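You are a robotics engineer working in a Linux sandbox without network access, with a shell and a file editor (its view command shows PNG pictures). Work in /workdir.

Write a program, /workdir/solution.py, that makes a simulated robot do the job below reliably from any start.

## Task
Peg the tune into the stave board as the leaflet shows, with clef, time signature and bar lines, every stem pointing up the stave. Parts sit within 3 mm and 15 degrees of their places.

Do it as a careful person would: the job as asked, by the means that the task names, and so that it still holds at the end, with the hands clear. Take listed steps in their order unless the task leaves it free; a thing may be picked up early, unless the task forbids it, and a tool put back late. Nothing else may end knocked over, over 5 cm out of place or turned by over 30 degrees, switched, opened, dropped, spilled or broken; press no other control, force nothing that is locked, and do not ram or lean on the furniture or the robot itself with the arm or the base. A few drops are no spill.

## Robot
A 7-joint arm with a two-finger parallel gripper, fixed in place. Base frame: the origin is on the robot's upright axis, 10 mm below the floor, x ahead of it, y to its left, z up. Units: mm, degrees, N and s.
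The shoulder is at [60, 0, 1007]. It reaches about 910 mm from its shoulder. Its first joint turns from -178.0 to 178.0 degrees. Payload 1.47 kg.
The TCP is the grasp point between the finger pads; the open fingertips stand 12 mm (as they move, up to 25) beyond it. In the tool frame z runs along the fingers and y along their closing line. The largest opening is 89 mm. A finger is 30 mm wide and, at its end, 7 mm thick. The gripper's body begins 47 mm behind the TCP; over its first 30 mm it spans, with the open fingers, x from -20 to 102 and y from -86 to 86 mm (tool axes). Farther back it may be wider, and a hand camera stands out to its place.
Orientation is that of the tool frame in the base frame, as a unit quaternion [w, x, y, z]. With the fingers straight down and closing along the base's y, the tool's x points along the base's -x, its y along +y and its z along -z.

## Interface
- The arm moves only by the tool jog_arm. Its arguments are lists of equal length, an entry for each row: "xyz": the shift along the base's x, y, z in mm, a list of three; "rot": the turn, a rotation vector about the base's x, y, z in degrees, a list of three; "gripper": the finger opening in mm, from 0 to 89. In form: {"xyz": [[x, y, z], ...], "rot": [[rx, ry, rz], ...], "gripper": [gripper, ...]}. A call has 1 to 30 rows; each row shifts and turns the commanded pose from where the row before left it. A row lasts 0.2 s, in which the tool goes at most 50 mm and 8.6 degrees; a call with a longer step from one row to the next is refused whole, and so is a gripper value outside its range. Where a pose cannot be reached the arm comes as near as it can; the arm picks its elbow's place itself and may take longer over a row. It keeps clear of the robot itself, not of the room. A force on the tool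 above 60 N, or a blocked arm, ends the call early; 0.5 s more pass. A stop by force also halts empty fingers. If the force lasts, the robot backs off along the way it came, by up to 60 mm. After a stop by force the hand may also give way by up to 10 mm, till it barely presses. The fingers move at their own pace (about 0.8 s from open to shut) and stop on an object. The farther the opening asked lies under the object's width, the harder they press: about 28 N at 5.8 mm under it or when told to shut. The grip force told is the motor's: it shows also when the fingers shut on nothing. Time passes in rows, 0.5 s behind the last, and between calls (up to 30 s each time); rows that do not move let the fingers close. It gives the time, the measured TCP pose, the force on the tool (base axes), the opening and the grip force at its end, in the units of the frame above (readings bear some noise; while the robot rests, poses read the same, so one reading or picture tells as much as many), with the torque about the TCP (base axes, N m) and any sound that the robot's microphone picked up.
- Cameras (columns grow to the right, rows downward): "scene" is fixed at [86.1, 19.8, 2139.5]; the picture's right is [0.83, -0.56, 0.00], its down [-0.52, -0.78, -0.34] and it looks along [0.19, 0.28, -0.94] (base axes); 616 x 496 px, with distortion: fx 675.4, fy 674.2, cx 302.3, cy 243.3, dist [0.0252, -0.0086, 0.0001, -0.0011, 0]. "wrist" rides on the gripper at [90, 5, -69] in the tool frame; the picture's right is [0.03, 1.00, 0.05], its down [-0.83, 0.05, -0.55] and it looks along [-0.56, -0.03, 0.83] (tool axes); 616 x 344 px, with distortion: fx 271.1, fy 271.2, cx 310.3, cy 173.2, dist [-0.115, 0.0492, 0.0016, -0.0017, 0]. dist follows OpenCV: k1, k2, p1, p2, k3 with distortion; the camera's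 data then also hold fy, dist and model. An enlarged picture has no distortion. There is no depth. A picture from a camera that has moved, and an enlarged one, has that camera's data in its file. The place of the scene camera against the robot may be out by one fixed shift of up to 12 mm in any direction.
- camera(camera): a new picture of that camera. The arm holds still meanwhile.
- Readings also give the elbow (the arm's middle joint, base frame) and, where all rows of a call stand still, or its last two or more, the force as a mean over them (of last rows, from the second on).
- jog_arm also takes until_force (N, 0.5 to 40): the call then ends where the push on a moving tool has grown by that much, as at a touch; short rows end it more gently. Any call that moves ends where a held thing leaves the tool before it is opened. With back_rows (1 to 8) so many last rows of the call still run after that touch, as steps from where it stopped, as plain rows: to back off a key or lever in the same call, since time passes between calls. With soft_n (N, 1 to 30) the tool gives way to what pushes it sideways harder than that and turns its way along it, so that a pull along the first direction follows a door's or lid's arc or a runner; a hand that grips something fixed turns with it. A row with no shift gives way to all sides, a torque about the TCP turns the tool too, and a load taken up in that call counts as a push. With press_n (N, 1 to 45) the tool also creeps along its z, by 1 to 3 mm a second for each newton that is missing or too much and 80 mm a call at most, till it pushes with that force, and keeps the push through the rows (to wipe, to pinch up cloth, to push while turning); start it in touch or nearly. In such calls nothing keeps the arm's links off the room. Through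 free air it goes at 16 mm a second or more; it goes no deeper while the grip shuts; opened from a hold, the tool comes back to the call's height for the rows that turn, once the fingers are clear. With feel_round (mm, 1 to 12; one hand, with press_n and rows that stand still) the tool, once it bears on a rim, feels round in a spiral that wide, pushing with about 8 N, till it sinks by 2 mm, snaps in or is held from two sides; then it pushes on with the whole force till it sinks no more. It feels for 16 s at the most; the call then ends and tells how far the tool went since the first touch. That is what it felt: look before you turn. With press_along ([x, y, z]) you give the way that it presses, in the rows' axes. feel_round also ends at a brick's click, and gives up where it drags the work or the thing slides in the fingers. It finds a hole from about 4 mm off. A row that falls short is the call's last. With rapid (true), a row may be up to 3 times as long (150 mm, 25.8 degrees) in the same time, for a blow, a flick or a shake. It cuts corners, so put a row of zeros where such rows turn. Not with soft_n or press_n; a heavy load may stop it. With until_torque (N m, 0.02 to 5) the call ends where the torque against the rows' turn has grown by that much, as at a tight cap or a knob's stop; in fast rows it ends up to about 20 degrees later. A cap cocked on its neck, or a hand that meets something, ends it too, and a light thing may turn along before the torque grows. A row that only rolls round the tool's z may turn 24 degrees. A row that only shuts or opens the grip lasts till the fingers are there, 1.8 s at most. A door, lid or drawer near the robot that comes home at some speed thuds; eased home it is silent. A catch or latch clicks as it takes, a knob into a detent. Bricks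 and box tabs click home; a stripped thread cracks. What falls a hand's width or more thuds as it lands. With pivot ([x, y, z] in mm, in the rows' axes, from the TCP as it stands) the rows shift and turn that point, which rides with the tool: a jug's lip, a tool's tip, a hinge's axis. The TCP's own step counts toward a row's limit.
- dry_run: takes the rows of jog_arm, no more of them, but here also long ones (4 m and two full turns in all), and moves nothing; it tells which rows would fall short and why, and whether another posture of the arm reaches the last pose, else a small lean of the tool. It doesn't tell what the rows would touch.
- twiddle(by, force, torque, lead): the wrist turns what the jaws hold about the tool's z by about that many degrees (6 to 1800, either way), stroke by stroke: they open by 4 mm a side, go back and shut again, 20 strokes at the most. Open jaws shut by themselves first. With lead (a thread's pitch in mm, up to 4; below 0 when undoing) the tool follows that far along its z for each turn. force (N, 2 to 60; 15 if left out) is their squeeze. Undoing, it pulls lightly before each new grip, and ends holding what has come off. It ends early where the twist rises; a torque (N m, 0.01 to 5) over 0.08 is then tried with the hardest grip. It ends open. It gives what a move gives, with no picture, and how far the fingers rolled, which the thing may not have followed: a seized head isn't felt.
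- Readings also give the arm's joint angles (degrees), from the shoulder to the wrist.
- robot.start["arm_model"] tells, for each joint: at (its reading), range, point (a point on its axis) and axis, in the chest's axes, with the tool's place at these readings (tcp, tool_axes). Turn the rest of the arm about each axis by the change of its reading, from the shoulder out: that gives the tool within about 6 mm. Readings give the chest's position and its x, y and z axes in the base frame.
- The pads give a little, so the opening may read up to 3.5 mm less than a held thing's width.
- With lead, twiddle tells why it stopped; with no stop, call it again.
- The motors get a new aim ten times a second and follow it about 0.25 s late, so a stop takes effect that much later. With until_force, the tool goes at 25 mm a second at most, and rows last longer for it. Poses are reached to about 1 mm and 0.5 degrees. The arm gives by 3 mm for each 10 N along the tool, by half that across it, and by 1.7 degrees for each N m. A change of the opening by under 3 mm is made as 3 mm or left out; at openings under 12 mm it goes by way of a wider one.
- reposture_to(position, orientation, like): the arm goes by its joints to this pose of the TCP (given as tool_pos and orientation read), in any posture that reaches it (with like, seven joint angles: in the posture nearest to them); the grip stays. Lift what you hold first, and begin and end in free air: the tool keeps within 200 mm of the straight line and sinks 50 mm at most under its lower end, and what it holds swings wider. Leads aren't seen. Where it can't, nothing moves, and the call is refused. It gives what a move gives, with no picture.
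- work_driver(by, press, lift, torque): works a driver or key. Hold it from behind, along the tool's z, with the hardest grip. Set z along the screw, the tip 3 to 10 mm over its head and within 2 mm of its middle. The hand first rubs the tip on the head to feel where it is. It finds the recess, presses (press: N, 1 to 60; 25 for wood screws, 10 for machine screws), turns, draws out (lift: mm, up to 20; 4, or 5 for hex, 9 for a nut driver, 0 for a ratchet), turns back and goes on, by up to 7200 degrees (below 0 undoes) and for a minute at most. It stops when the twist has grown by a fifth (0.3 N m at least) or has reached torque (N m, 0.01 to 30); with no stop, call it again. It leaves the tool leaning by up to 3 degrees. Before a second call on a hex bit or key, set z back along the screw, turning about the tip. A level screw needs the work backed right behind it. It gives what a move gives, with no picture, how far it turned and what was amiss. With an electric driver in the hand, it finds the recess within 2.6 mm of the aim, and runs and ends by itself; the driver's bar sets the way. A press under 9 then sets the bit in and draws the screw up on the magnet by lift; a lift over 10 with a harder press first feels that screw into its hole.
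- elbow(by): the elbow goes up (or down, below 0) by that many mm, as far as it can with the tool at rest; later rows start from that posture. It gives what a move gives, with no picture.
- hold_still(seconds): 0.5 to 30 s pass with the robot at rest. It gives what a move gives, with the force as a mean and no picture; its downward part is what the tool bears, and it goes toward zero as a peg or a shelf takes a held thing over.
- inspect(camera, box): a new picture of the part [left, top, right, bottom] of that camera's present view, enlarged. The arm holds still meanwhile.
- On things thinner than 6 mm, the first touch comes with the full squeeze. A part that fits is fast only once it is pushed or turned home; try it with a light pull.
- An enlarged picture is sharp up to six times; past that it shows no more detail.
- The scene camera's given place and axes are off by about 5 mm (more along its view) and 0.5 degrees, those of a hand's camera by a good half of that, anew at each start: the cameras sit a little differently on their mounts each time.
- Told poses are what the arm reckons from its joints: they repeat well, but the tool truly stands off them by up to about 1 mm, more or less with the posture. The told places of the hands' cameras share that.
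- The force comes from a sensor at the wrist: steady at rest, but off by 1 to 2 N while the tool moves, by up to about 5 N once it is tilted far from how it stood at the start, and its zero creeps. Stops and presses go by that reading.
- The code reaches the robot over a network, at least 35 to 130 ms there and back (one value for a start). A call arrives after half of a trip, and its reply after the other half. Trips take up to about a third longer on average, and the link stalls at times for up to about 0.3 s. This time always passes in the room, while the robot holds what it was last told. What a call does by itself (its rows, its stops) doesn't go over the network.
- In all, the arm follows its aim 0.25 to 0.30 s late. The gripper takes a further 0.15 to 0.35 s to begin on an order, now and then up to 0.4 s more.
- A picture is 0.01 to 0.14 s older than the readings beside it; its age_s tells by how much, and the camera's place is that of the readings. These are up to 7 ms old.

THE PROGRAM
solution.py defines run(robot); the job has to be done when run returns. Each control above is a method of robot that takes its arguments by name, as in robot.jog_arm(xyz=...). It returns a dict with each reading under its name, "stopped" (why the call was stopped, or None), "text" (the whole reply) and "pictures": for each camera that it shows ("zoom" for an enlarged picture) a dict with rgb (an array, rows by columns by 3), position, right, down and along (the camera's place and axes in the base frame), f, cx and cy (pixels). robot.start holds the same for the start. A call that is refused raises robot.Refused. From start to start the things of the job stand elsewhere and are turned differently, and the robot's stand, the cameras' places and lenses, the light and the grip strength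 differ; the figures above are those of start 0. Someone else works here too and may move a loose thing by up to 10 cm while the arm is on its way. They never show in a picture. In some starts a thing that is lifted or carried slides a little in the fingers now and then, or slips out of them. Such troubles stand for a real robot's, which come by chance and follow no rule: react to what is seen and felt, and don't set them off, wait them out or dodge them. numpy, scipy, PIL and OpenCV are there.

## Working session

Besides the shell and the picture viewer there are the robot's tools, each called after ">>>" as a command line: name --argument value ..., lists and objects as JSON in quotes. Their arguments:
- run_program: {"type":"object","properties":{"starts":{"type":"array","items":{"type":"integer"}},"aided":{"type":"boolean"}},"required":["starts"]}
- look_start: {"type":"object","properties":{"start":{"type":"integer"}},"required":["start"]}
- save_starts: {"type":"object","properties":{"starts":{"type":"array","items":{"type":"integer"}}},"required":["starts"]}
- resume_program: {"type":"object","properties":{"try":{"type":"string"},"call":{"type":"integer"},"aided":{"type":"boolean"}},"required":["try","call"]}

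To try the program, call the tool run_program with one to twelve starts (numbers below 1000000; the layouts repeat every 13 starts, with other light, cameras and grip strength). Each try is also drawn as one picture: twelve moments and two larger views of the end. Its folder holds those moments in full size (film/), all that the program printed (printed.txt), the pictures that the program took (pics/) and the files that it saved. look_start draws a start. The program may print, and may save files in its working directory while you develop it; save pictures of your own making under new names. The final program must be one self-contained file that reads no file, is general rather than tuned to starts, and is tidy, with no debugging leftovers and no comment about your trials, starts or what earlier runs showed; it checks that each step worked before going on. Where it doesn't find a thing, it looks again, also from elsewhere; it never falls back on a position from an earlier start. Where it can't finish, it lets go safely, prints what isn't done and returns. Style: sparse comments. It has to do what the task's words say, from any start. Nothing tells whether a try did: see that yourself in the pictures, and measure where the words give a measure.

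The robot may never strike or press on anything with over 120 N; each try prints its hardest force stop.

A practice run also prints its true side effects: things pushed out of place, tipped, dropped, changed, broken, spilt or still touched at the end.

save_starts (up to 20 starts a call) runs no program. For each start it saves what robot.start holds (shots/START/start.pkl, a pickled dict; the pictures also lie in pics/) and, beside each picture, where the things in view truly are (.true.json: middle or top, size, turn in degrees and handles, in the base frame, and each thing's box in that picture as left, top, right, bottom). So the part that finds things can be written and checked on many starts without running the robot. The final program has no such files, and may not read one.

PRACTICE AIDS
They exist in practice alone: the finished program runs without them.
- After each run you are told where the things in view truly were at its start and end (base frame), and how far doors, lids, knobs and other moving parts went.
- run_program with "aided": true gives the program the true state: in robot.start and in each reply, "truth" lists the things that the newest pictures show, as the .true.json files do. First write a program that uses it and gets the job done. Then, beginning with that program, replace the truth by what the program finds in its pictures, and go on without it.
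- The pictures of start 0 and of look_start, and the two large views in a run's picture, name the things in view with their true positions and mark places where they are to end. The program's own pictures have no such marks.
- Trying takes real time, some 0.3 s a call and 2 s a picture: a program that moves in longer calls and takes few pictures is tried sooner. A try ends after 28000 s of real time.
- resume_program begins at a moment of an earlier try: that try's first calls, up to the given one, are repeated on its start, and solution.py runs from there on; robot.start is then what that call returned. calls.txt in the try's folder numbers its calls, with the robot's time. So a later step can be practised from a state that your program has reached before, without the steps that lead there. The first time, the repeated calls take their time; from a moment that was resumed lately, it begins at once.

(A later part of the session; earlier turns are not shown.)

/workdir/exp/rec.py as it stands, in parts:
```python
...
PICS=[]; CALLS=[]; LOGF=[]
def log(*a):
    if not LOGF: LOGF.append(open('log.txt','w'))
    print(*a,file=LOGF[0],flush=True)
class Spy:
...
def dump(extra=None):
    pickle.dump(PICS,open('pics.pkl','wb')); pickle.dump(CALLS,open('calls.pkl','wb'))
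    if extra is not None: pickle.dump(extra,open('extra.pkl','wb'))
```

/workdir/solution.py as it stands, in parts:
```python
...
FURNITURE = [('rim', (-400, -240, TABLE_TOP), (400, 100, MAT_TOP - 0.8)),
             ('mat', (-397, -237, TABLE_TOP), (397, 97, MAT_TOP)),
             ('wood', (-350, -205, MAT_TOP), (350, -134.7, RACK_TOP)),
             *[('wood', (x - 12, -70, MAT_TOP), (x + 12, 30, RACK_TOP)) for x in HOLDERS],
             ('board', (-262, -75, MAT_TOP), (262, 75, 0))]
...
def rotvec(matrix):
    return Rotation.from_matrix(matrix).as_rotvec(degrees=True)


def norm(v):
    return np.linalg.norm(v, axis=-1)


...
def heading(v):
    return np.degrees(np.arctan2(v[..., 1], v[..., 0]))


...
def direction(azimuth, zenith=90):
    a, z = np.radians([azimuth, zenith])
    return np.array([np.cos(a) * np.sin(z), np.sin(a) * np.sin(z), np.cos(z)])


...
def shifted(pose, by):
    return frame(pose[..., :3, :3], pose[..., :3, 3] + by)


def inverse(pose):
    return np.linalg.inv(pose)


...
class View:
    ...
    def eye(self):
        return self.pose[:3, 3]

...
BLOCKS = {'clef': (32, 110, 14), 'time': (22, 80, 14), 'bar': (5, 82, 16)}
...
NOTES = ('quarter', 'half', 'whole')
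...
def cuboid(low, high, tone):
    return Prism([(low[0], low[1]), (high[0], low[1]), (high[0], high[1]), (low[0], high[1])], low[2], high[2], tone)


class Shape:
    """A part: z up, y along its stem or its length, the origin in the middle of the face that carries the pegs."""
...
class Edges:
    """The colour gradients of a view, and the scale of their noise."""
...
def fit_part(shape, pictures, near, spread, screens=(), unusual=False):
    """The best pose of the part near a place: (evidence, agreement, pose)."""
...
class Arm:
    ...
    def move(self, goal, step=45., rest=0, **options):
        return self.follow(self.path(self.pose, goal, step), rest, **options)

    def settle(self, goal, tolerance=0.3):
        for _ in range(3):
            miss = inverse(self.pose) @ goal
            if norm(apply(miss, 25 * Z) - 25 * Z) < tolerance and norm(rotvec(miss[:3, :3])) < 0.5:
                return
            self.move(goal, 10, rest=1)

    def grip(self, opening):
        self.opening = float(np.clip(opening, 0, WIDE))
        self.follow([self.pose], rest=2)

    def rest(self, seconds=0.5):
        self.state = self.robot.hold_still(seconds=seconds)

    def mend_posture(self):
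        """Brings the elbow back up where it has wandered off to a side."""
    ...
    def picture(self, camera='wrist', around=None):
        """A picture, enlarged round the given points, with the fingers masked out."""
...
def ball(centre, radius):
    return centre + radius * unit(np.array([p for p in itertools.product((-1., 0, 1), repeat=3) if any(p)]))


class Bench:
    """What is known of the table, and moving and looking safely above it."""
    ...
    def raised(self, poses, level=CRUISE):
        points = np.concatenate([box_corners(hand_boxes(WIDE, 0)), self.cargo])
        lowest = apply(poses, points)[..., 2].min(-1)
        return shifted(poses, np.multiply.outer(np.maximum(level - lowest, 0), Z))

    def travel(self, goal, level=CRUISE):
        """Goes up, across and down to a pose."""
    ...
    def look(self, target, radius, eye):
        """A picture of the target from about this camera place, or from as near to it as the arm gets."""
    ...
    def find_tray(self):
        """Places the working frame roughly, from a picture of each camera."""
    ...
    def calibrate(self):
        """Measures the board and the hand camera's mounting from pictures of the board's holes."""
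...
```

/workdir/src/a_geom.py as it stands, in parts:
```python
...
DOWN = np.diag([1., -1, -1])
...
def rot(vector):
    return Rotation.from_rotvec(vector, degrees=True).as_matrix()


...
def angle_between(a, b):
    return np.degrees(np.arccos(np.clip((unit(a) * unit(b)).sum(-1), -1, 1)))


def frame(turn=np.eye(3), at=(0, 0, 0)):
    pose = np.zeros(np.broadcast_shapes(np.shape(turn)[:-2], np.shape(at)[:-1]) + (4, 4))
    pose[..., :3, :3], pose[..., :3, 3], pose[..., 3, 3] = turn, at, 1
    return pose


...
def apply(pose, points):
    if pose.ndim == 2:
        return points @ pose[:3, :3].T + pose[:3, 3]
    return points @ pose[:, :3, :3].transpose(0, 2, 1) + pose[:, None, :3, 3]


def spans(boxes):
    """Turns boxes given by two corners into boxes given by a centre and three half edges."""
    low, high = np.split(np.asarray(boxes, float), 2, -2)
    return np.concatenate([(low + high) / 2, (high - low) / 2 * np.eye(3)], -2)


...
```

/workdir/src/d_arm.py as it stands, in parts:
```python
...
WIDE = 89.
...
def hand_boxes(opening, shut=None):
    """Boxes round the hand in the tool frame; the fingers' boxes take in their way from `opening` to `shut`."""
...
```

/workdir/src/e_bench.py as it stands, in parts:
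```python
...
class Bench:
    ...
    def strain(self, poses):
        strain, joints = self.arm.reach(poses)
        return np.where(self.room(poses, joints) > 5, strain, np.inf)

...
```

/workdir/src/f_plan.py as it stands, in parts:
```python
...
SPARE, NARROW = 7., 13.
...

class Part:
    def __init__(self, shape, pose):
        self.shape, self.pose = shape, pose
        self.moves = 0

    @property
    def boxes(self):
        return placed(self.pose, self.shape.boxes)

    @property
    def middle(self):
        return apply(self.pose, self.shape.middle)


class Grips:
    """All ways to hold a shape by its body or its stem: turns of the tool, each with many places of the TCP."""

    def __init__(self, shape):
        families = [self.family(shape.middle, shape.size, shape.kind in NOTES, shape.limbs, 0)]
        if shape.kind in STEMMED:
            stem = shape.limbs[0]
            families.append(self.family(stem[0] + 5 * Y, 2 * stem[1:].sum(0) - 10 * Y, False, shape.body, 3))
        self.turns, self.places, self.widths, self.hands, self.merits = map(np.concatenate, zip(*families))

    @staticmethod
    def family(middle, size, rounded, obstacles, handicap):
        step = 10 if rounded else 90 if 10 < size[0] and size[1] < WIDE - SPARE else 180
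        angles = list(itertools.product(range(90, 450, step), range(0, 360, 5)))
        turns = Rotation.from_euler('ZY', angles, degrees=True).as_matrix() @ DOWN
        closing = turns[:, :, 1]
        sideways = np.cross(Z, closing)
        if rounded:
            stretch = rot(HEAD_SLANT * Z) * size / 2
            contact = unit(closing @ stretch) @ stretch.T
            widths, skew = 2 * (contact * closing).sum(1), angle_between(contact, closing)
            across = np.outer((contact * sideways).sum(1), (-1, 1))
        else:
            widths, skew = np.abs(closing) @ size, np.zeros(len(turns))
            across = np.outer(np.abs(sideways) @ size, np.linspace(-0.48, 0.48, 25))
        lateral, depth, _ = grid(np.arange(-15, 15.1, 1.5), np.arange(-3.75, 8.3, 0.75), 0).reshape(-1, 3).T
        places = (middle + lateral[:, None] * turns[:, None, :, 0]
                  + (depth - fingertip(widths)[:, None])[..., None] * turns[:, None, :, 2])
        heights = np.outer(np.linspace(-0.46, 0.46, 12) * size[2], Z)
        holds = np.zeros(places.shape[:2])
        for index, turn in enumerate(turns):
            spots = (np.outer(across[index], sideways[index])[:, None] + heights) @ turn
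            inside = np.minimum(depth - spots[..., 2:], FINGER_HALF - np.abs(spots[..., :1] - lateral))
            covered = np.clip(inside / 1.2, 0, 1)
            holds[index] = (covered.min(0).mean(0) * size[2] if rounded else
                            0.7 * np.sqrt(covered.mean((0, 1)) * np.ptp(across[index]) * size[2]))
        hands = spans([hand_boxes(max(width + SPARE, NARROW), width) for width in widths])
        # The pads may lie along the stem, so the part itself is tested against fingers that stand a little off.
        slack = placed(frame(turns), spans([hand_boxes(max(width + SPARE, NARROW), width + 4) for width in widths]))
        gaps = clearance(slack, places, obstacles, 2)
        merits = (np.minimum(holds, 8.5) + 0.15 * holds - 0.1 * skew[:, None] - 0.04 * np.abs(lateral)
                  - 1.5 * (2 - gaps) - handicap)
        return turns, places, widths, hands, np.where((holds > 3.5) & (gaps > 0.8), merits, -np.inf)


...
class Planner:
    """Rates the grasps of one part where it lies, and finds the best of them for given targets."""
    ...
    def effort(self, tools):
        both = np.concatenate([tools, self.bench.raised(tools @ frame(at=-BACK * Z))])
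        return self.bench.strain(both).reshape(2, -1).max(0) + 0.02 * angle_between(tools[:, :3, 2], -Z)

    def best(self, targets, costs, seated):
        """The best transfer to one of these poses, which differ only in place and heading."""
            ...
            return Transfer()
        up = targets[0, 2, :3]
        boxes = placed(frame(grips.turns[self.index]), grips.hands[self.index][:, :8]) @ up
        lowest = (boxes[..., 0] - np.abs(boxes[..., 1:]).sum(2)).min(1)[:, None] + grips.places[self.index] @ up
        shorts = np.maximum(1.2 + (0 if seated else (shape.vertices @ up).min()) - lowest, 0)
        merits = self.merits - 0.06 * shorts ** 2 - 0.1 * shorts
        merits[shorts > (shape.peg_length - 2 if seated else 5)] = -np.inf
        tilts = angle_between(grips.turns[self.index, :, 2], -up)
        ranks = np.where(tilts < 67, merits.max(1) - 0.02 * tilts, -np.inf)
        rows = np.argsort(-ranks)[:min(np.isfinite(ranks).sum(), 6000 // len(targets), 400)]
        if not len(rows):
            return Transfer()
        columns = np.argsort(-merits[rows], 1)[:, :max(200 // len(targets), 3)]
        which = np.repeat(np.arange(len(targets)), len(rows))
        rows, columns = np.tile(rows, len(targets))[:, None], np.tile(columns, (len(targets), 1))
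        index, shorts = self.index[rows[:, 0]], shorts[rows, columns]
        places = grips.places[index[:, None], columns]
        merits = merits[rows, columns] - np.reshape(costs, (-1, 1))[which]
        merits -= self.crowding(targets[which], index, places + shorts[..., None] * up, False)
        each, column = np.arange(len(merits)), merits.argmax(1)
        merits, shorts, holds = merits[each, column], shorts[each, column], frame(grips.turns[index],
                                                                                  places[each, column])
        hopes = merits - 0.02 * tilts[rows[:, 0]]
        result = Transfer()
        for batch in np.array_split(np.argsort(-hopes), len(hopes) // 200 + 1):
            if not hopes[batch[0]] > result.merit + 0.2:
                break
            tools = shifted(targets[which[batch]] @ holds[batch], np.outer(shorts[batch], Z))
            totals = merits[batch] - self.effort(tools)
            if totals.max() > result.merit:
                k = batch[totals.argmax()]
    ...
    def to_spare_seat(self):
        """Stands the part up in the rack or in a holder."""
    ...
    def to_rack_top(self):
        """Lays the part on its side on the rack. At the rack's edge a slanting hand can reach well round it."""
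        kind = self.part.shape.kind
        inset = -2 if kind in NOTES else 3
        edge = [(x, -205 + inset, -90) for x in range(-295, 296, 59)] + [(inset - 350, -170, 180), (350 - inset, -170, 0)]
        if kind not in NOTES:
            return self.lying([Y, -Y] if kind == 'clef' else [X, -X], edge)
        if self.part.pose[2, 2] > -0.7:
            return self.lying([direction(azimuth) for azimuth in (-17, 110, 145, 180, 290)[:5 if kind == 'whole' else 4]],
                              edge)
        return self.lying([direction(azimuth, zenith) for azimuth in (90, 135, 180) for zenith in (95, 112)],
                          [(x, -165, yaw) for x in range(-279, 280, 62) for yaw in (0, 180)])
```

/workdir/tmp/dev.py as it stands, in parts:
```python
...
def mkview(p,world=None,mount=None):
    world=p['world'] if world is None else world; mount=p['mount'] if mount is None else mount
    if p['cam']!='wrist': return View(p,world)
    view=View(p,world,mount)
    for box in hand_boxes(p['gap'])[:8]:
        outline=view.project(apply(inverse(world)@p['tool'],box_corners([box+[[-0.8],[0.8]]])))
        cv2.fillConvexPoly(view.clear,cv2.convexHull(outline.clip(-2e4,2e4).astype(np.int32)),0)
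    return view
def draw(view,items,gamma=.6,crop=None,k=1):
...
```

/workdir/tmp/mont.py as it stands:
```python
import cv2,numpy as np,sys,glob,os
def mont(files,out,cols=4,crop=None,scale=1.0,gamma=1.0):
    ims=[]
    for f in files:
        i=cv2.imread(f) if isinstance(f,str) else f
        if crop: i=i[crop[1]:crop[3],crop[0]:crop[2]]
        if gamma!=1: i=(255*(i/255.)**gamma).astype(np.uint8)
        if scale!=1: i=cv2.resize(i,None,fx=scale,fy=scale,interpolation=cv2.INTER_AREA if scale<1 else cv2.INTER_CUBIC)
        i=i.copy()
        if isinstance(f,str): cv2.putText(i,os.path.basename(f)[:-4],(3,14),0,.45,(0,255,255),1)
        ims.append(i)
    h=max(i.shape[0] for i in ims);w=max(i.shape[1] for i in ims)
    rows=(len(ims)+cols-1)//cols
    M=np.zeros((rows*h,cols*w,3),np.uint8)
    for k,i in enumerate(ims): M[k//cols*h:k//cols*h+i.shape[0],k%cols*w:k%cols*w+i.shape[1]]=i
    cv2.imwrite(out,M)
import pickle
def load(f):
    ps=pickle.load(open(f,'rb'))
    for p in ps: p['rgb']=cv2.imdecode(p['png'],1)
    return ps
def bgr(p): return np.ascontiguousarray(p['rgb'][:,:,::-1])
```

```bash
cd /workdir && python3 - <<'E'
s=open('src/f_plan.py').read()
i,j=s.index("class Grips:"),s.index("        closing = turns[:, :, 1]")
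s=s[:i]+'''class Grips:
    """All ways to hold a shape: turns of the tool, each with many places of the TCP and their merits."""

    def __init__(self, shape):
        body = frame(at=shape.middle)
        if shape.kind in NOTES:
            peg, length = shape.limbs[-1], shape.size[2] + shape.peg_length
            axis = frame(rot(90 * Y), (shape.size[2] - length / 2) * Z)
            families = [self.family(body, shape.size, 10, shape.limbs, 0),
                        self.family(frame(at=peg[0]), 2 * peg[1:].sum(0), 30, shape.boxes[:-1], 3),
                        self.family(axis, np.array([length, 8, 8]), 180, shape.limbs[:-1], 1.5)]
        else:
            families = [self.family(body, shape.size, 90 if shape.size[1] < WIDE - SPARE else 180, shape.limbs, 0)]
        if shape.kind in STEMMED:
            stem = shape.limbs[0]
            families += [self.family(frame(rot(roll * Y), stem[0] + 5 * Y), 2 * stem[1:].sum(0) - 10 * Y, 180,
                                     shape.body, 2) for roll in (0, 90)]
        self.turns, self.places, self.widths, self.hands, self.merits = map(np.concatenate, zip(*families))

    @staticmethod
    def family(handle, size, step, obstacles, handicap):
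        """Grasps that close across a handle's z, every `step` degrees round it; with small steps it is round."""
        rounded = step < 90
        angles = list(itertools.product(range(90, 450, step), range(0, 360, 5)))
        turns = Rotation.from_euler('ZY', angles, degrees=True).as_matrix() @ DOWN
'''+s[j:]
s=s.replace('''        places = (middle + lateral[:, None] * turns[:, None, :, 0]
                  + (depth''','''        places = (lateral[:, None] * turns[:, None, :, 0]
                  + (depth''')
s=s.replace('''        hands = spans([hand_boxes(max(width + SPARE, NARROW), width) for width in widths])
''','''        turns, places = handle[:3, :3] @ turns, apply(handle, places)
        hands = spans([hand_boxes(max(width + SPARE, NARROW), width) for width in widths])
''')
s=s.replace("inset = -2 if kind in NOTES else 3","inset = -5 if kind in NOTES else -2")
s=s.replace('''        return self.bench.strain(both).reshape(2, -1).max(0) + 0.02 * angle_between(tools[:, :3, 2], -Z)
''','''        return self.bench.strain(both).reshape(2, -1).max(0) + slant_cost(angle_between(tools[:, :3, 2], -Z))
''')
s=s.replace("merits.max(1) - 0.02 * tilts","merits.max(1) - slant_cost(tilts)").replace("merits - 0.02 * tilts[rows[:, 0]]","merits - slant_cost(tilts[rows[:, 0]])")
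s=s.replace('''class Part:''','''def slant_cost(tilt):
    return 0.015 * tilt + np.maximum(tilt - 52, 0) ** 2 / 120


class Part:''')
open('src/f_plan.py','w').write(s)
E
python3 tmp/t_plan.py
```

```text
006_start0 grips 3.1497716903686523
qu [-426 -186] tilt 90 up -179 face 138 S m9.5 w14 phi-80 -9>9 sh0.0 x326,-183 | G m3.3 w14 phi-69 -35>59 sh2.0 x-104,-24 0.8
ba [-313  -19] tilt 0 up -63 face -63 G m4.5 w78 phi90 -30>-29 sh0.0 x38,4 0.1
qu [-189 -214] tilt 90 up -179 face 141 S m7.6 w14 phi-90 -1>0 sh0.0 x326,-183 | G m3.3 w14 phi-69 -35>59 sh2.0 x-104,-24 0.9
ha [ -97 -250] tilt 179 up 125 face 74 S m6.0 w14 phi-69 -9>58 sh0.2 x47,-139 | (-inf -6.1) S m9.5 w14 phi100 24>10 sh0.0 x94,-186 | (2.0 2.7) S m9.8 w14 phi100 10>10 sh0.0 x94,-186 | (2.0 2.7) S m9.8 w14 phi100 10>10 sh0.0 x94,-186 3.6
qu [  -1 -218] tilt 90 up -178 face 125 (-inf -5.7) S m9.1 w14 phi-80 -8>9 sh0.0 x326,-183 | G m3.3 w14 phi-69 -35>59 sh2.0 x-104,-24 0.9
ha [ 214 -115] tilt 92 up -179 face -97 S m9.5 w14 phi100 10>10 sh0.0 x94,-186 | (2.0 2.7) S m9.8 w14 phi100 10>10 sh0.0 x94,-186 | (2.0 2.7) S m9.8 w14 phi100 10>10 sh0.0 x94,-186 | (2.0 2.7) S m9.8 w14 phi100 10>10 sh0.0 x94,-186 2.5
qu [423 -94] tilt 90 up 179 face 19 S m9.8 w14 phi-80 -10>9 sh0.0 x326,-183 | G m3.3 w14 phi-69 -35>59 sh2.0 x-104,-24 0.7
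qu [ 403 -173] tilt 89 up 132 face 74 S m3.7 w2 phi133 12>0 sh0.0 x326,-180 | R m4.0 w17 phi-130 -30>59 sh0.0 x298,-182 | G m10.0 w14 phi110 0>0 sh0.0 x-104,-24 1.6
006_start20 grips 2.944927215576172
ti [-419 -168] tilt 179 up -177 face 51 S m1.5 w74 phi90 -35>55 sh4.2 x315,-158 | G m6.3 w74 phi90 -39>50 sh1.9 x-194,4 0.2
qu [-243 -233] tilt 90 up -179 face 87 S m9.1 w13 phi-80 -11>-11 sh0.0 x316,-177 | G m3.7 w13 phi-69 -31>65 sh0.0 x-101,-23 0.7
wh [-394  -52] tilt 0 up -19 face 0 G m6.5 w15 phi70 -20>-19 sh0.0 x-101,-23 0.6
qu [-399    6] tilt 89 up -7 face 139 S m-7.8 w15 phi70 28>25 sh0.0 x316,-139 | G m3.3 w14 phi80 -30>59 sh0.0 x-101,-23 0.6
qu [-162  -94] tilt 89 up 179 face 76 S m1.7 w24 phi135 0>0 sh0.0 x316,-177 | G m3.7 w13 phi-69 -31>65 sh0.0 x-101,-23 0.7
qu [-109 -223] tilt 91 up -168 face 173 (1.1 2.0) S m9.8 w13 phi-80 -6>-11 sh0.0 x316,-177 | G m3.7 w13 phi-69 -31>65 sh0.0 x-101,-23 1.1
qu [-114  -83] tilt 90 up 148 face 94 S m2.8 w2 phi135 31>0 sh2.4 x316,-177 | G m3.7 w13 phi-69 -31>65 sh0.0 x-101,-23 0.8
ha [   6 -212] tilt 90 up -179 face 138 S m9.4 w13 phi-80 -10>-11 sh0.0 x316,-177 | G m3.7 w13 phi-69 -31>65 sh0.0 x-101,-23 0.9
qu [ 194 -240] tilt 179 up 66 face 81 S m5.9 w13 phi-70 -5>63 sh0.0 x219,-135 | (-inf -7.6) S m9.2 w14 phi-90 -21>0 sh0.0 x316,-177 | G m3.7 w13 phi-69 -31>65 sh0.0 x-101,-23 2.3
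qu [ 269 -234] tilt 98 up -177 face -112 S m7.2 w14 phi90 14>4 sh0.0 x316,-177 | G m3.7 w13 phi-69 -31>65 sh0.0 x-101,-23 0.8
ha [ 390 -150] tilt 90 up 179 face -23 (0.4 1.0) S m9.2 w13 phi-80 -11>-11 sh0.0 x316,-177 | G m3.7 w13 phi-69 -31>65 sh0.0 x-101,-23 1.0
qu [ 371 -244] tilt 92 up -179 face -112 (-7.7 -7.3) S m9.4 w14 phi90 2>0 sh0.0 x316,-177 | G m3.7 w13 phi-69 -31>65 sh0.0 x-101,-23 0.9
006_start3 grips 3.019315242767334
ha [-407 -178] tilt 90 up 149 face -127 (-1.1 -0.5) S m6.4 w16 phi-120 0>4 sh0.0 x-317,-142 | R m3.5 w16 phi-130 -25>64 sh0.0 x-290,-178 | G m10.0 w13 phi110 0>0 sh0.0 x-101,-23 1.9
qu [-425  -63] tilt 90 up -179 face 140 S m9.8 w13 phi-80 -9>9 sh0.0 x-317,-140 | G m5.8 w14 phi-90 -34>54 sh0.0 x-101,-23 0.8
ti [-370   69] tilt 90 up 179 face 67 S m9.8 w74 phi90 0>0 sh0.0 x-276,-180 | G m4.9 w74 phi-90 -34>54 sh1.9 x-195,4 0.2
qu [-167 -234] tilt 98 up -177 face -115 (-4.4 -3.8) S m5.7 w13 phi-80 -8>11 sh0.0 x-317,-140 | G m5.8 w14 phi-90 -34>54 sh0.0 x-101,-23 0.8
qu [ -39 -255] tilt 89 up -179 face -73 S m9.6 w13 phi100 -9>10 sh0.0 x-295,-181 | G m5.2 w13 phi-80 -31>59 sh0.0 x-101,-23 0.7
qu [  56 -217] tilt 90 up -178 face 145 (-5.0 -4.3) S m9.7 w13 phi-80 -8>9 sh0.0 x-317,-140 | G m5.8 w14 phi-90 -34>54 sh0.0 x-101,-23 0.8
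qu [202 -90] tilt 89 up 178 face 75 S m9.6 w13 phi-80 11>9 sh0.0 x-317,-140 | G m5.8 w14 phi-90 -34>54 sh0.0 x-101,-23 0.7
qu [ 149 -253] tilt 91 up -179 face -120 S m9.6 w13 phi100 9>10 sh0.0 x-295,-181 | G m5.2 w13 phi-80 -31>59 sh0.0 x-101,-23 0.8
ha [312  26] tilt 88 up -179 face -54 S -- 0.4
qu [394   2] tilt 91 up -179 face 163 S m9.7 w13 phi-80 -9>9 sh0.0 x-317,-140 | G m5.8 w14 phi-90 -34>54 sh0.0 x-101,-23 0.8
```

```bash
cd /workdir && cat > exp/e4.py <<'E'
KIND={'quarter note':'quarter','half note':'half','whole note':'whole','treble clef':'clef','time signature':'time','bar line':'bar'}
def desc(t,part):
    if t.grip is None: return '--'
    a=part.pose@t.grip; b=t.target@t.grip
    f=lambda T:angle_between(T[:3,2],-Z)*(1 if T[2,0]>=0 else -1)
    return 'm%.1f w%.1f phi%d %d>%d sh%.1f x%d,%d'%(t.merit,t.width,heading(t.grip[:3,1]),f(a),f(b),t.short,*t.target[:2,3])
def run(robot):
    spy=Spy(robot); b=Bench(spy); spy.bench=b; arm=b.arm
    try:
        spy.tag='tray'; b.find_tray()
        spy.tag='calib'; b.calibrate(); log('fine',arm.world[:3,3],heading(arm.world[:3,0]),b.scale,arm.mount[:3,3],rotvec(arm.mount[:3,:3]),arm.state['time_s'])
        s=b.scale
        shapes={k:Shape(k,s) for k in NOTES+tuple(BLOCKS)}; grips={k:Grips(v) for k,v in shapes.items()}
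        screens=[(cuboid(np.array(lo)*s,np.array(hi)*s,n),np.eye(4)) for n,lo,hi in FURNITURE[1:]]
        things=[(KIND[t['name']],apply(inverse(arm.world),np.array(t['centre']))) for t in PICS[0]['truth'] if t['name'] in KIND]
        def locate(shape,c,spread):
            spy.tag='locate'
            pics=[Edges(b.look(c,55 if shape.kind in NOTES else 70,c+230*direction(az,27))) for az in (90,210,330)]
            ev,sh,pose=fit_part(shape,pics,c,spread,screens); log('found',shape.kind,'%.2f'%sh,pose[:3,3],'tilt %.1f yaw %.1f up %d'%(angle_between(pose[:3,2],Z),heading(pose[:3,0]),heading(pose[2,:3])))
            arm.mend_posture()
            return pose
        def carry(part,t):
            log('transfer',desc(t,part))
            tool=part.pose@t.grip; arm.opening=max(t.width+SPARE,NARROW)
            b.travel(tool@frame(at=-BACK*Z)); spy.verbose=True
            spy.tag=('pre',part.shape.kind,part.pose); arm.picture(around=apply(part.pose,part.shape.vertices*1.2))
            arm.move(tool@frame(at=-3*Z),5,until_force=4); arm.settle(tool); log('goal',tool[:3,3])
            arm.grip(t.width-6)
            held=inverse(arm.pose)@part.pose; held[1,3]=inverse(t.grip)[1,3]
            spy.tag=('shut',part.shape.kind,arm.pose@held); arm.picture(around=apply(arm.pose@held,part.shape.vertices*1.2))
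            arm.move(shifted(arm.pose,20*Z),4)
            b.cargo=apply(held,part.shape.vertices)
            goal=t.target@inverse(held)
            b.travel(shifted(goal,16*Z)); arm.settle(shifted(goal,13*Z))
            spy.tag=('hover',part.shape.kind,arm.pose@held); arm.picture(around=np.concatenate([apply(arm.pose@held,part.shape.vertices*1.2),ball(t.target[:3,3],15)]))
            log('goal',goal[:3,3])
            arm.move(shifted(goal,(t.short-(1.5 if t.seated else 0))*Z),1.5,until_force=4); arm.rest()
            spy.tag=('down',part.shape.kind,arm.pose@held); arm.picture(around=np.concatenate([apply(arm.pose@held,part.shape.vertices*1.2),ball(t.target[:3,3],15)]))
            arm.grip(max(t.width+SPARE,NARROW)); b.cargo=np.zeros((0,3))
            arm.move(arm.pose@frame(at=-BACK*Z),10); spy.verbose=False
            arm.move(b.raised(arm.pose),25)
            log('target',t.target[:3,3],heading(t.target[:3,0]))
            part.pose=locate(part.shape,apply(t.target,part.shape.middle),8)
        for kind,near,xy in (('clef',(299,-19),(-240.5,5)),('whole',(-308,-247),(219.5,-25)),('bar',(350,-18),(191.5,5)),('quarter',(-187,-101),(163.5,-45)),('quarter',(423,-94),(131.5,-15)),('half',(214,-115),(11.5,-15))):
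            c=min((c for k,c in things if k==kind),key=lambda c:norm(c[:2]-near))
            part=Part(shapes[kind],locate(shapes[kind],c,24 if kind in STEMMED else 10))
            for step in range(3):
                pl=Planner(b,part,grips[kind],[])
                t=pl.best(frame(at=np.array([*xy,0])*s)[None],[0],True)
                if t.merit>(1.5 if kind!='half' else 6): carry(part,t); break
                t=pl.to_spare_seat()
                if t.merit<1.5: t=pl.to_rack_top()
                carry(part,t)
    except Exception: traceback.print_exc()
    finally: dump()
E
cat src/*.py exp/rec.py exp/e4.py > solution.py
```

```text
(no output)
```

>>> run_program --starts '[0]' --aided true

```text
start 0: the program ran to its end; ended at 415 s after 271 calls; force stops 0; side effects: none; picture: runs/008_start0/film.png
truly, at the start (base frame, mm): quarter note middle [118.0, 586.0, 753.0], turned -37.0 degrees; quarter note middle [-13.0, 672.0, 739.0], turned 10.0 degrees; quarter note middle [283.0, 369.0, 747.0], turned -5.0 degrees; quarter note middle [146.0, 491.0, 747.0], turned 11.0 degrees; half note middle [547.0, 294.0, 747.0], turned 134.0 degrees; half note middle [214.0, 430.0, 742.0], turned 158.0 degrees; quarter note middle [245.0, 564.0, 752.0], turned -165.0 degrees; quarter note middle [292.0, 523.0, 748.0], turned -101.0 degrees; quarter note middle [704.0, 202.0, 739.0], turned -108.0 degrees; quarter note middle [623.0, 146.0, 752.0], turned 123.0 degrees; whole note middle [53.0, 555.0, 742.0], turned -101.0 degrees; treble clef middle [658.0, 322.0, 752.0], turned -42.0 degrees; time signature middle [135.0, 791.0, 741.0], turned -28.0 degrees; bar line middle [201.0, 728.0, 753.0], turned 138.0 degrees; bar line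 middle [227.0, 704.0, 753.0], turned 139.0 degrees; bar line middle [697.0, 287.0, 753.0], turned 138.0 degrees
truly, at the end (base frame, mm): quarter note middle [118.0, 586.0, 753.0], turned -37.0 degrees; quarter note middle [-13.0, 672.0, 739.0], turned 10.0 degrees; quarter note middle [283.0, 369.0, 747.0], turned -5.0 degrees; quarter note middle [146.0, 491.0, 747.0], turned 11.0 degrees; half note middle [460.0, 530.0, 761.0], turned -42.0 degrees; half note middle [214.0, 430.0, 742.0], turned 158.0 degrees; quarter note middle [549.0, 412.0, 761.0], turned -41.0 degrees; quarter note middle [293.0, 523.0, 748.0], turned -101.0 degrees; quarter note middle [546.0, 454.0, 761.0], turned -41.0 degrees; quarter note middle [621.0, 147.0, 748.0], turned 144.0 degrees; whole note middle [590.0, 376.0, 761.0], turned 137.0 degrees; treble clef middle [278.0, 692.0, 760.0], turned -42.0 degrees; time signature middle [135.0, 791.0, 741.0], turned -28.0 degrees; bar line middle [201.0, 728.0, 753.0], turned 138.0 degrees; bar line middle [227.0, 704.0, 753.0], turned 139.0 degrees; bar line middle [589.0, 415.0, 761.0], turned -41.0 degrees
```

```bash
cd /workdir && sed -e 's/ \[[-0-9, ]*\]  */ /' -e "s/{'until_force': 4}/UF/" -e 's/  */ /g' runs/008_start0/log.txt | head -150
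```

```text
fine [448.4 534.03 758.02] -41.684530589080076 0.9629942047386243 [ 2.61 -0.89 3.75] [ 0.05 -0.2 0.02] 48.4
found clef 0.86 [298.1 -19.27 -8.13] tilt 1.5 yaw -0.0 up 5
transfer m9.8 w31.2 phi0 10>9 sh0.0 x-231,4
 #36 jog_ 67.8 UF [297.31 -21.7 24.38] F [ 0.1 -0.1 0.3] gap 38.4 0.1 
 #37 jog_ 68.7 [297.66 -21.8 20.58] F [ 0.3 -0.2 0.2] gap 38.4 0.1 
 #38 jog_ 69.7 [297.59 -21.86 20.68] F [ 0.1 -0.1 0.4] gap 38.4 0.0 
 #39 jog_ 70.8 [297.45 -21.71 21.68] F [ 0.1 -0. 0.5] gap 38.4 0.1 
goal [297.37 -21.74 20.87]
 #40 jog_ 72.3 [297.54 -21.5 21.78] F [-0.5 -0.7 3. ] gap 30.8 24.0 
 #42 jog_ 74.2 [297.16 -21.84 41.78] F [ 0.2 -0.1 -0.2] gap 30.8 24.1 
 #43 jog_ 78.2 [-230.66 2.65 44.68] F [ 0.3 -0.2 -0.3] gap 30.8 24.0 
 #44 jog_ 79.2 [-231.72 2.64 43.68] F [ 0.1 -0.1 0.1] gap 30.8 24.0 
 #45 jog_ 80.2 [-231.64 2.71 42.68] F [0.2 0.1 0.1] gap 30.8 23.4 
 #46 jog_ 81.2 [-231.79 2.57 42.58] F [-0.1 -0.3 0. ] gap 30.8 23.8 
goal [-231.48 2.65 29.92]
 #48 jog_ 83.2 UF [-231.01 2.6 38.58] F [ 0.1 -0.3 0.3] gap 30.8 24.1 stopped in row 7: touch
 #49 hold 84.2 {'seconds': 0.5} [-231.15 2.75 38.78] F [ 0.3 -0.2 0. ] gap 30.8 23.5 
 #51 jog_ 85.9 [-231.22 2.68 38.68] F [ 0.4 -0.2 0.3] gap 38.0 0.1 
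 #52 jog_ 87.3 [-231.42 -3.26 68.18] F [ 0.2 -0.2 0.2] gap 38.0 0.0 
target [-231.6 4.81 0. ] 0.0
found clef 0.79 [-231.7 4.6 -0.8] tilt 1.0 yaw 0.1 up 9
found whole 0.58 [-308.32 -246.58 -18.65] tilt 3.6 yaw 124.3 up -38
transfer m10.3 w18.3 phi19 -3>0 sh0.0 x211,-24
 #68 jog_ 111.8 UF [-309.52 -248.62 12.38] F [ 0.2 -0.4 0.2] gap 25.6 0.0 
 #69 jog_ 112.8 [-308.15 -248.06 8.28] F [ 0.1 -0.6 0.1] gap 25.6 0.1 
 #70 jog_ 113.8 [-308.51 -248.25 9.48] F [ 0.2 -0.4 0.1] gap 25.6 0.1 
 #71 jog_ 114.8 [-308.59 -248.32 8.08] F [ 0.3 -0.4 -0.1] gap 25.6 0.1 
goal [-308.46 -248.29 8.7 ]
 #72 jog_ 116.6 [-308.01 -248.21 7.78] F [ 0.2 -0.4 0.2] gap 18.4 22.5 
 #74 jog_ 118.5 [-308.17 -248.48 28.08] F [ 0.5 -0.4 0.1] gap 18.4 23.2 
 #75 jog_ 123.9 [211.26 -25.22 42.48] F [ 0.3 -0.5 0.1] gap 18.4 22.8 
 #76 jog_ 124.9 [211.13 -23.87 39.08] F [ 0.2 -0.5 0.1] gap 18.4 22.8 
 #77 jog_ 125.9 [211.19 -23.94 39.18] F [ 0. -0.5 0.1] gap 18.4 22.9 
 #78 jog_ 126.9 [211.2 -25. 40.28] F [-0. -0.6 0. ] gap 18.4 22.8 
goal [211.45 -24.34 26.48]
 #80 jog_ 128.8 UF [211.55 -25.09 35.18] F [-0.1 -0.5 0.5] gap 18.4 22.7 stopped in row 7: touch
 #81 hold 129.9 {'seconds': 0.5} [211.63 -25.03 35.18] F [-0.1 -0.6 0. ] gap 18.4 23.1 
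 #83 jog_ 131.6 [211.63 -25.03 35.18] F [ 0.2 -0.6 0. ] gap 24.8 0.1 
 #84 jog_ 133.0 [211.98 -24.98 65.68] F [-0. -0.6 -0.1] gap 25.2 0.1 
target [211.38 -24.07 0. ] 0.0
found whole 0.49 [211.51 -24.26 -3.32] tilt 0.2 yaw -3.7 up -21
found bar 0.83 [351.17 -19.12 -7.8 ] tilt 0.6 yaw 180.0 up -167
transfer m9.1 w4.8 phi0 0>0 sh0.0 x184,4
 #101 jog_ 163.3 UF [350.57 -20.61 22.38] F [ 0.7 -0.6 0.5] gap 13.2 0.2 
 #102 jog_ 164.3 [351.3 -20.23 19.08] F [ 0.3 -0.8 0.2] gap 13.2 0.1 
 #103 jog_ 165.3 [350. -20.58 19.38] F [ 0.4 -0.8 0.2] gap 13.2 0.0 
 #104 jog_ 166.3 [351.44 -21.44 19.28] F [ 0.4 -0.6 0.1] gap 13.2 0.1 
goal [350.87 -20.69 19.25]
 #105 jog_ 168.1 [351.37 -21.51 19.28] F [ 0.2 -0.6 0.1] gap 4.8 26.2 
 #107 jog_ 170.0 [351.79 -21.53 39.28] F [ 0.4 -0.6 -0.1] gap 4.8 26.0 
 #108 jog_ 176.6 [185.13 7.88 43.78] F [ 0.2 -0.9 0. ] gap 4.8 25.9 
 #109 jog_ 177.6 [184.44 6.86 39.38] F [ 0.5 -0.7 0.2] gap 4.8 26.1 
 #110 jog_ 178.6 [184.39 7.22 39.88] F [ 0.1 -0.9 0. ] gap 4.8 27.0 
goal [184.38 7.14 27.08]
 #112 jog_ 181.3 UF [183.97 7.39 26.98] F [ 0.4 -0.6 2.4] gap 4.8 26.8 
 #113 hold 182.3 {'seconds': 0.5} [183.95 7.1 26.98] F [ 0.4 -0.9 2.6] gap 4.8 26.6 
 #115 jog_ 184.0 [184.03 7.17 25.98] F [ 0.2 -0.9 0.1] gap 12.8 0.1 
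 #116 jog_ 185.4 [184.31 7.15 56.18] F [ 0.3 -0.9 0. ] gap 12.8 0.1 
target [184.41 4.81 0. ] 0.0
found bar 0.76 [184.35 4.95 -0.15] tilt 0.5 yaw -179.7 up -170
found quarter 0.77 [-187.91 -101.81 -9.5 ] tilt 3.1 yaw -123.4 up 92
transfer m9.8 w14.1 phi110 -6>-4 sh0.0 x157,-43
 #132 jog_ 212.0 UF [-187.98 -98.21 22.68] F [ 0.2 -0.9 -0.1] gap 20.8 0.1 
 #133 jog_ 213.0 [-189.05 -99.56 20.58] F [ 0.3 -0.7 -0.2] gap 20.8 0.0 
 #134 jog_ 214.0 [-189.2 -98.49 19.78] F [ 0.2 -0.6 0. ] gap 20.8 0.0 
 #135 jog_ 215.0 [-189.13 -99.63 19.78] F [ 0.2 -0.8 -0.3] gap 20.8 0.1 
goal [-188.84 -99.12 19.96]
 #136 jog_ 216.6 [-189.13 -99.63 19.78] F [ 0.2 -0.7 -0.4] gap 14.4 16.6 
 #138 jog_ 218.5 [-188.69 -99.37 39.98] F [ 0.5 -0.7 -0.5] gap 14.4 17.6 
 #139 jog_ 223.9 [156.27 -42.86 45.18] F [ 0.2 -0.7 0. ] gap 14.4 16.1 
 #140 jog_ 224.9 [156.4 -44.21 42.98] F [ 0.2 -0.6 0.1] gap 14.4 16.9 
 #141 jog_ 225.9 [155.26 -43.22 41.88] F [ 0.3 -0.7 0.1] gap 14.4 16.3 
 #142 jog_ 226.9 [156.83 -44.09 42.88] F [ 0.3 -0.4 -0.1] gap 14.4 16.2 
goal [156.18 -43.8 29.36]
 #144 jog_ 228.9 UF [156.3 -43.5 37.88] F [ 0.1 -0.6 -0.2] gap 14.4 17.3 stopped in row 7: touch
 #145 hold 229.9 {'seconds': 0.5} [156.45 -43.36 38.08] F [-0. -0.6 0. ] gap 14.4 16.5 
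 #147 jog_ 231.6 [156.45 -43.36 38.08] F [ 0.3 -0.7 0. ] gap 21.2 0.1 
 #148 jog_ 233.0 [154.17 -44.86 68.28] F [ 0.3 -0.5 0. ] gap 21.2 0.1 
target [157.45 -43.33 0. ] 0.0
found quarter 0.80 [157.56 -43.55 -0.66] tilt 0.6 yaw 0.3 up -6
found quarter 0.80 [416.16 -96.84 -18.82] tilt 90.8 yaw -161.4 up 179
 #162 repo 255.3 [ 440.68 -174.29 101.88] F [ 0.5 -0.3 0. ] gap 88.8 0.1 
transfer m9.8 w14.2 phi-80 -10>9 sh0.0 x326,-183
 #165 jog_ 261.1 UF [425.34 -98.11 5.58] F [ 0.3 -0.4 0. ] gap 20.8 0.1 
 #166 jog_ 262.1 [425.31 -97.33 3.08] F [ 0.4 -0.6 -0.1] gap 20.8 0.1 
 #167 jog_ 263.1 [424.31 -97.55 3.38] F [ 0.4 -0.4 -0.2] gap 20.8 0.0 
 #168 jog_ 264.1 [425.46 -98.4 2.28] F [ 0.3 -0.5 -0.1] gap 20.8 0.0 
goal [424.95 -97.71 2.7 ]
 #169 jog_ 266.2 [425.46 -98.4 2.38] F [ 0.3 -0.4 -0.2] gap 14.4 27.5 
 #171 jog_ 268.1 [425.55 -98.05 22.38] F [ 0.5 -0.7 -0.2] gap 14.4 28.2 
 #172 jog_ 270.5 [ 334.28 -186.82 37.68] F [ 0.3 -0.3 -0.3] gap 14.4 28.0 
 #173 jog_ 271.6 [ 334.34 -187.04 35.58] F [-0. -0.4 -0.2] gap 14.4 28.0 
 #174 jog_ 272.6 [ 334.27 -186.97 34.68] F [ 0.1 -0.4 0. ] gap 14.4 27.6 
 #175 jog_ 273.6 [ 335.24 -187.3 35.38] F [ 0.2 -0.5 -0.3] gap 14.4 27.7 
goal [ 334.46 -187.04 22.2 ]
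 #177 jog_ 276.0 UF [ 334.8 -186.36 22.58] F [ 0.6 -0.5 1.7] gap 14.4 27.3 
 #178 hold 277.1 {'seconds': 0.5} [ 334.58 -186.56 22.58] F [ 1. -0.1 2.5] gap 14.4 27.4 
 #180 jog_ 278.7 [ 334.36 -186.62 21.68] F [ 0.3 -0.4 0.1] gap 21.2 0.0 
 #181 jog_ 279.9 [ 333.77 -191.96 51.58] F [ 0.2 -0.4 0. ] gap 21.2 0.0 
target [ 326.55 -183.18 0.74] 63.43494882292201
found quarter 0.80 [ 325.73 -182.63 0.97] tilt 89.8 yaw -55.6 up -179
transfer m6.6 w14.6 phi-90 -34>54 sh0.0 x126,-14
 #191 jog_ 295.7 UF [ 355.04 -181.86 16.08] F [ 0.7 -1.5 -0.6] gap 21.6 0.0 
 #192 jog_ 296.7 [ 355.25 -183.01 12.88] F [ 0.7 -1.7 -0.3] gap 21.6 0.1 
 #193 jog_ 297.7 [ 354.4 -183.1 13.18] F [ 0.5 -1.7 -0.4] gap 21.6 0.0 
goal [ 354.55 -182.9 13.05]
 #194 jog_ 299.9 [ 354.4 -183.1 13.28] F [ 0.5 -1.7 -0.1] gap 14.8 28.3 
 #196 jog_ 301.8 [ 353.91 -183. 32.88] F [ 0.5 -1.7 -0.6] gap 14.8 27.7 
 #197 jog_ 306.0 [115.48 -14.64 45.08] F [ 0.3 -0. 1.3] gap 14.8 28.0 
 #198 jog_ 307.0 [114.33 -14.86 41.88] F [0.4 0.1 1.3] gap 14.8 28.0 
 #199 jog_ 308.0 [114.11 -13.85 41.78] F [0.2 0.1 1.3] gap 14.8 28.1 
 #200 jog_ 309.0 [114.67 -15.09 41.58] F [ 0.3 -0. 1.2] gap 14.8 27.5 
goal [114.43 -14.5 28.72]
 #202 jog_ 312.0 UF [114.22 -14.29 28.98] F [ 0.3 -0.1 1.8] gap 14.8 28.1 stopped in row 10: touch
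 #203 hold 313.1 {'seconds': 0.5} [114.3 -14.22 28.98] F [ 0.3 -0.2 1.5] gap 14.8 27.6 
 #205 jog_ 314.8 [114.3 -14.22 28.98] F [0.1 0.1 1.1] gap 21.6 0.0 
 #206 jog_ 316.2 [ 89.37 -14.19 46.58] F [0.1 0.2 1.2] gap 21.6 0.1 
target [126.63 -14.44 0. ] 0.0
found quarter 0.81 [126.9 -14.04 -0.02] tilt 0.9 yaw 0.3 up 39
found half 0.69 [ 214.76 -107.86 -10.08] tilt 90.7 yaw 31.0 up 179
transfer m9.3 w14.6 phi90 1>0 sh0.0 x326,-183
 #222 jog_ 345.0 UF [ 214.02 -109.67 13.78] F [ 0.2 -0.9 0.1] gap 21.2 0.1 
 #223 jog_ 346.0 [ 213.96 -109.45 11.98] F [ 0.3 -0.9 0. ] gap 21.2 0.0 
 #224 jog_ 347.0 [ 214.96 -109.37 10.78] F [ 0.2 -1. 0. ] gap 21.2 0.0 
 #225 jog_ 348.0 [ 214.1 -110.8 10.58] F [ 0.2 -1. 0. ] gap 21.2 0.0 
goal [ 214.19 -109.72 11.12]
 #226 jog_ 350.2 [ 213.86 -109.94 10.88] F [ 0.2 -1. 0.1] gap 14.8 27.8 
 #228 jog_ 352.0 [ 213.63 -110.28 30.28] F [ 0.1 -1. -0.3] gap 14.8 27.8 
 #229 jog_ 356.6 [ 328.5 -182.73 38.08] F [ 0.3 -0.9 -0.2] gap 14.8 28.2 
 #230 jog_ 357.6 [ 328.88 -182.26 35.48] F [ 0.1 -1.1 0. ] gap 14.8 27.9 
 #231 jog_ 358.6 [ 328.61 -183.31 34.18] F [ 0.4 -1.1 0. ] gap 14.8 27.6 
 #232 jog_ 359.6 [ 327.68 -183.47 35.08] F [ 0.3 -1.1 -0.1] gap 14.8 27.5 
goal [ 328.47 -183.16 21.73]
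 #234 jog_ 362.7 UF [ 329. -182.55 22.78] F [ 0.3 -0.9 0.6] gap 14.8 27.8 stopped in row 9: touch
 #235 hold 363.7 {'seconds': 0.5} [ 329. -182.55 22.78] F [ 0.2 -1. 0.4] gap 14.8 28.0 
 #237 jog_ 365.4 [ 329. -182.55 22.78] F [ 0.6 -1. 0. ] gap 21.6 0.1 
 #238 jog_ 366.8 [ 328.87 -182.4 52.98] F [ 0.3 -0.9 0. ] gap 21.6 0.0 
target [ 326.55 -183.18 0.74] 63.43494882292201
found half 0.75 [ 327.98 -182.32 1.08] tilt 89.7 yaw 14.7 up 179
transfer m6.6 w14.2 phi-80 -31>59 sh0.0 x11,-14
 #248 jog_ 384.4 UF [ 356.98 -184.95 18.08] F [ 0.8 -1.5 -0.5] gap 21.6 0.0 
 #249 jog_ 385.4 [ 355.21 -184.92 14.48] F [ 0.8 -1.5 -0.5] gap 21.6 0.0 
 #250 jog_ 386.4 [ 355.36 -184.93 14.58] F [ 0.7 -1.4 -0.6] gap 21.6 0.0 
 #251 jog_ 387.4 [ 355.68 -185.44 15.58] F [ 0.6 -1.4 -0.3] gap 21.6 0.0 
goal [ 355.61 -185.03 14.79]
 #252 jog_ 389.0 [ 355.68 -185.44 15.58] F [ 0.8 -1.5 -0.5] gap 14.4 18.2 
 #254 jog_ 390.9 [ 355.81 -185.59 35.28] F [ 0.7 -1.4 -0.3] gap 14.4 17.7 
 #255 jog_ 395.3 [ -3.41 -16.47 43.68] F [0.4 0.1 1.4] gap 14.4 17.7 
 #256 jog_ 396.3 [ -3.42 -16.61 40.78] F [ 0.4 -0. 1.2] gap 14.4 17.6 
 #257 jog_ 397.3 [ -3.41 -17.67 41.48] F [0.4 0.1 1.5] gap 14.4 18.3 
```

View /workdir/runs/008_start0/film.png

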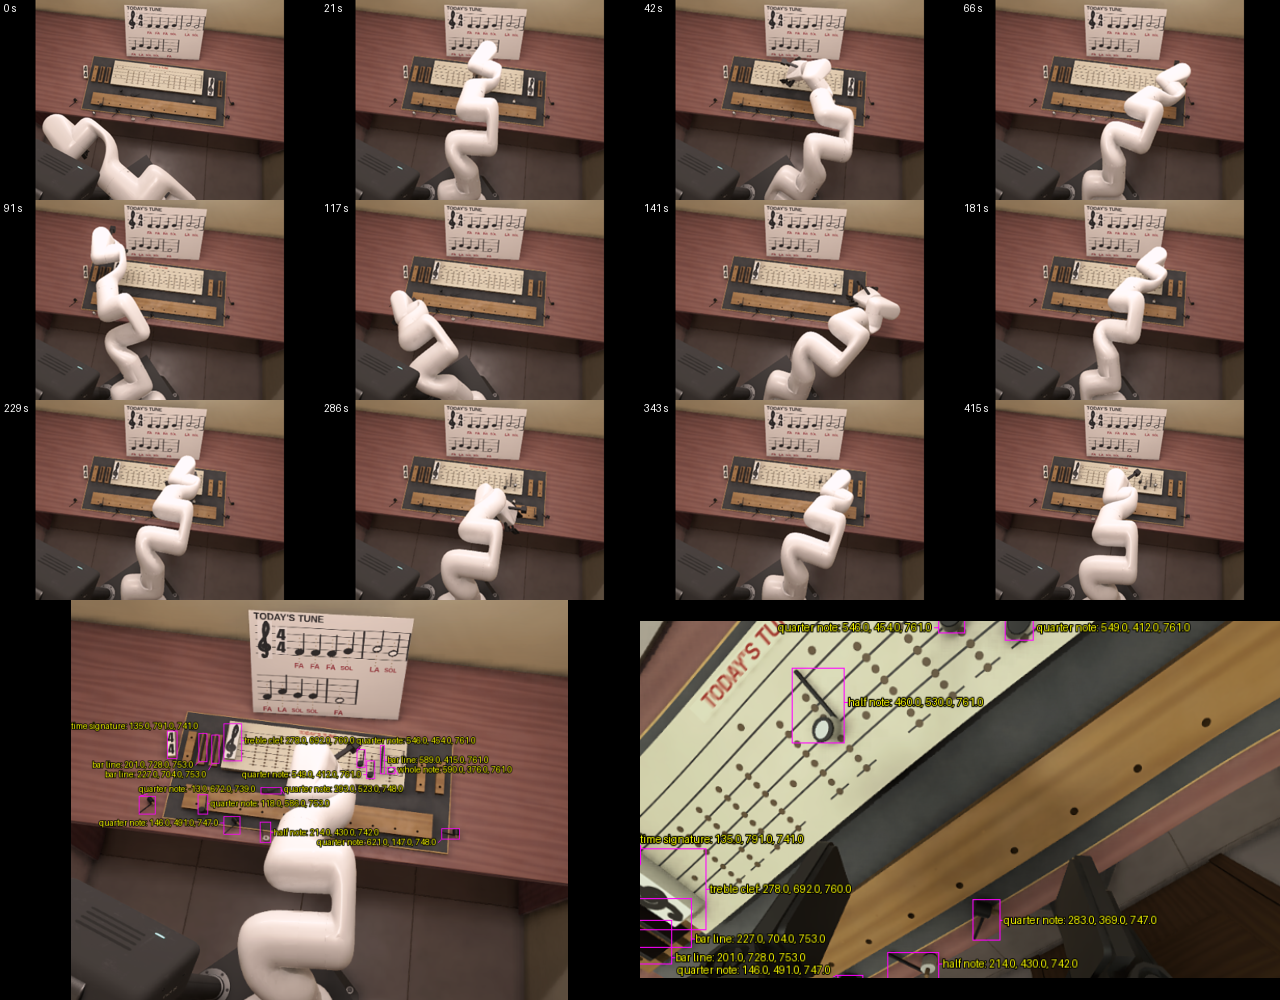

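```bash
cd /workdir && cat > tmp/t_hand.py <<'E'
exec(open('/workdir/tmp/dev.py').read())
ps=load('runs/008_start0/pics.pkl'); ims=[]
for p in ps:
    if p['tag'][0] in('pre','shut','hover'):
        v=mkview(p); sh=Shape(p['tag'][1],p['scale']); ims.append(cv2.resize(draw(v,[(sh,p['tag'][2])] if p['tag'][0]!='hover' else []),None,fx=.66,fy=.66,interpolation=cv2.INTER_AREA))
mont([im for k,im in enumerate(ims) if k%3!=1],'tmp/m1.png',4)
E
python3 tmp/t_hand.py
```

```text
(no output)
```

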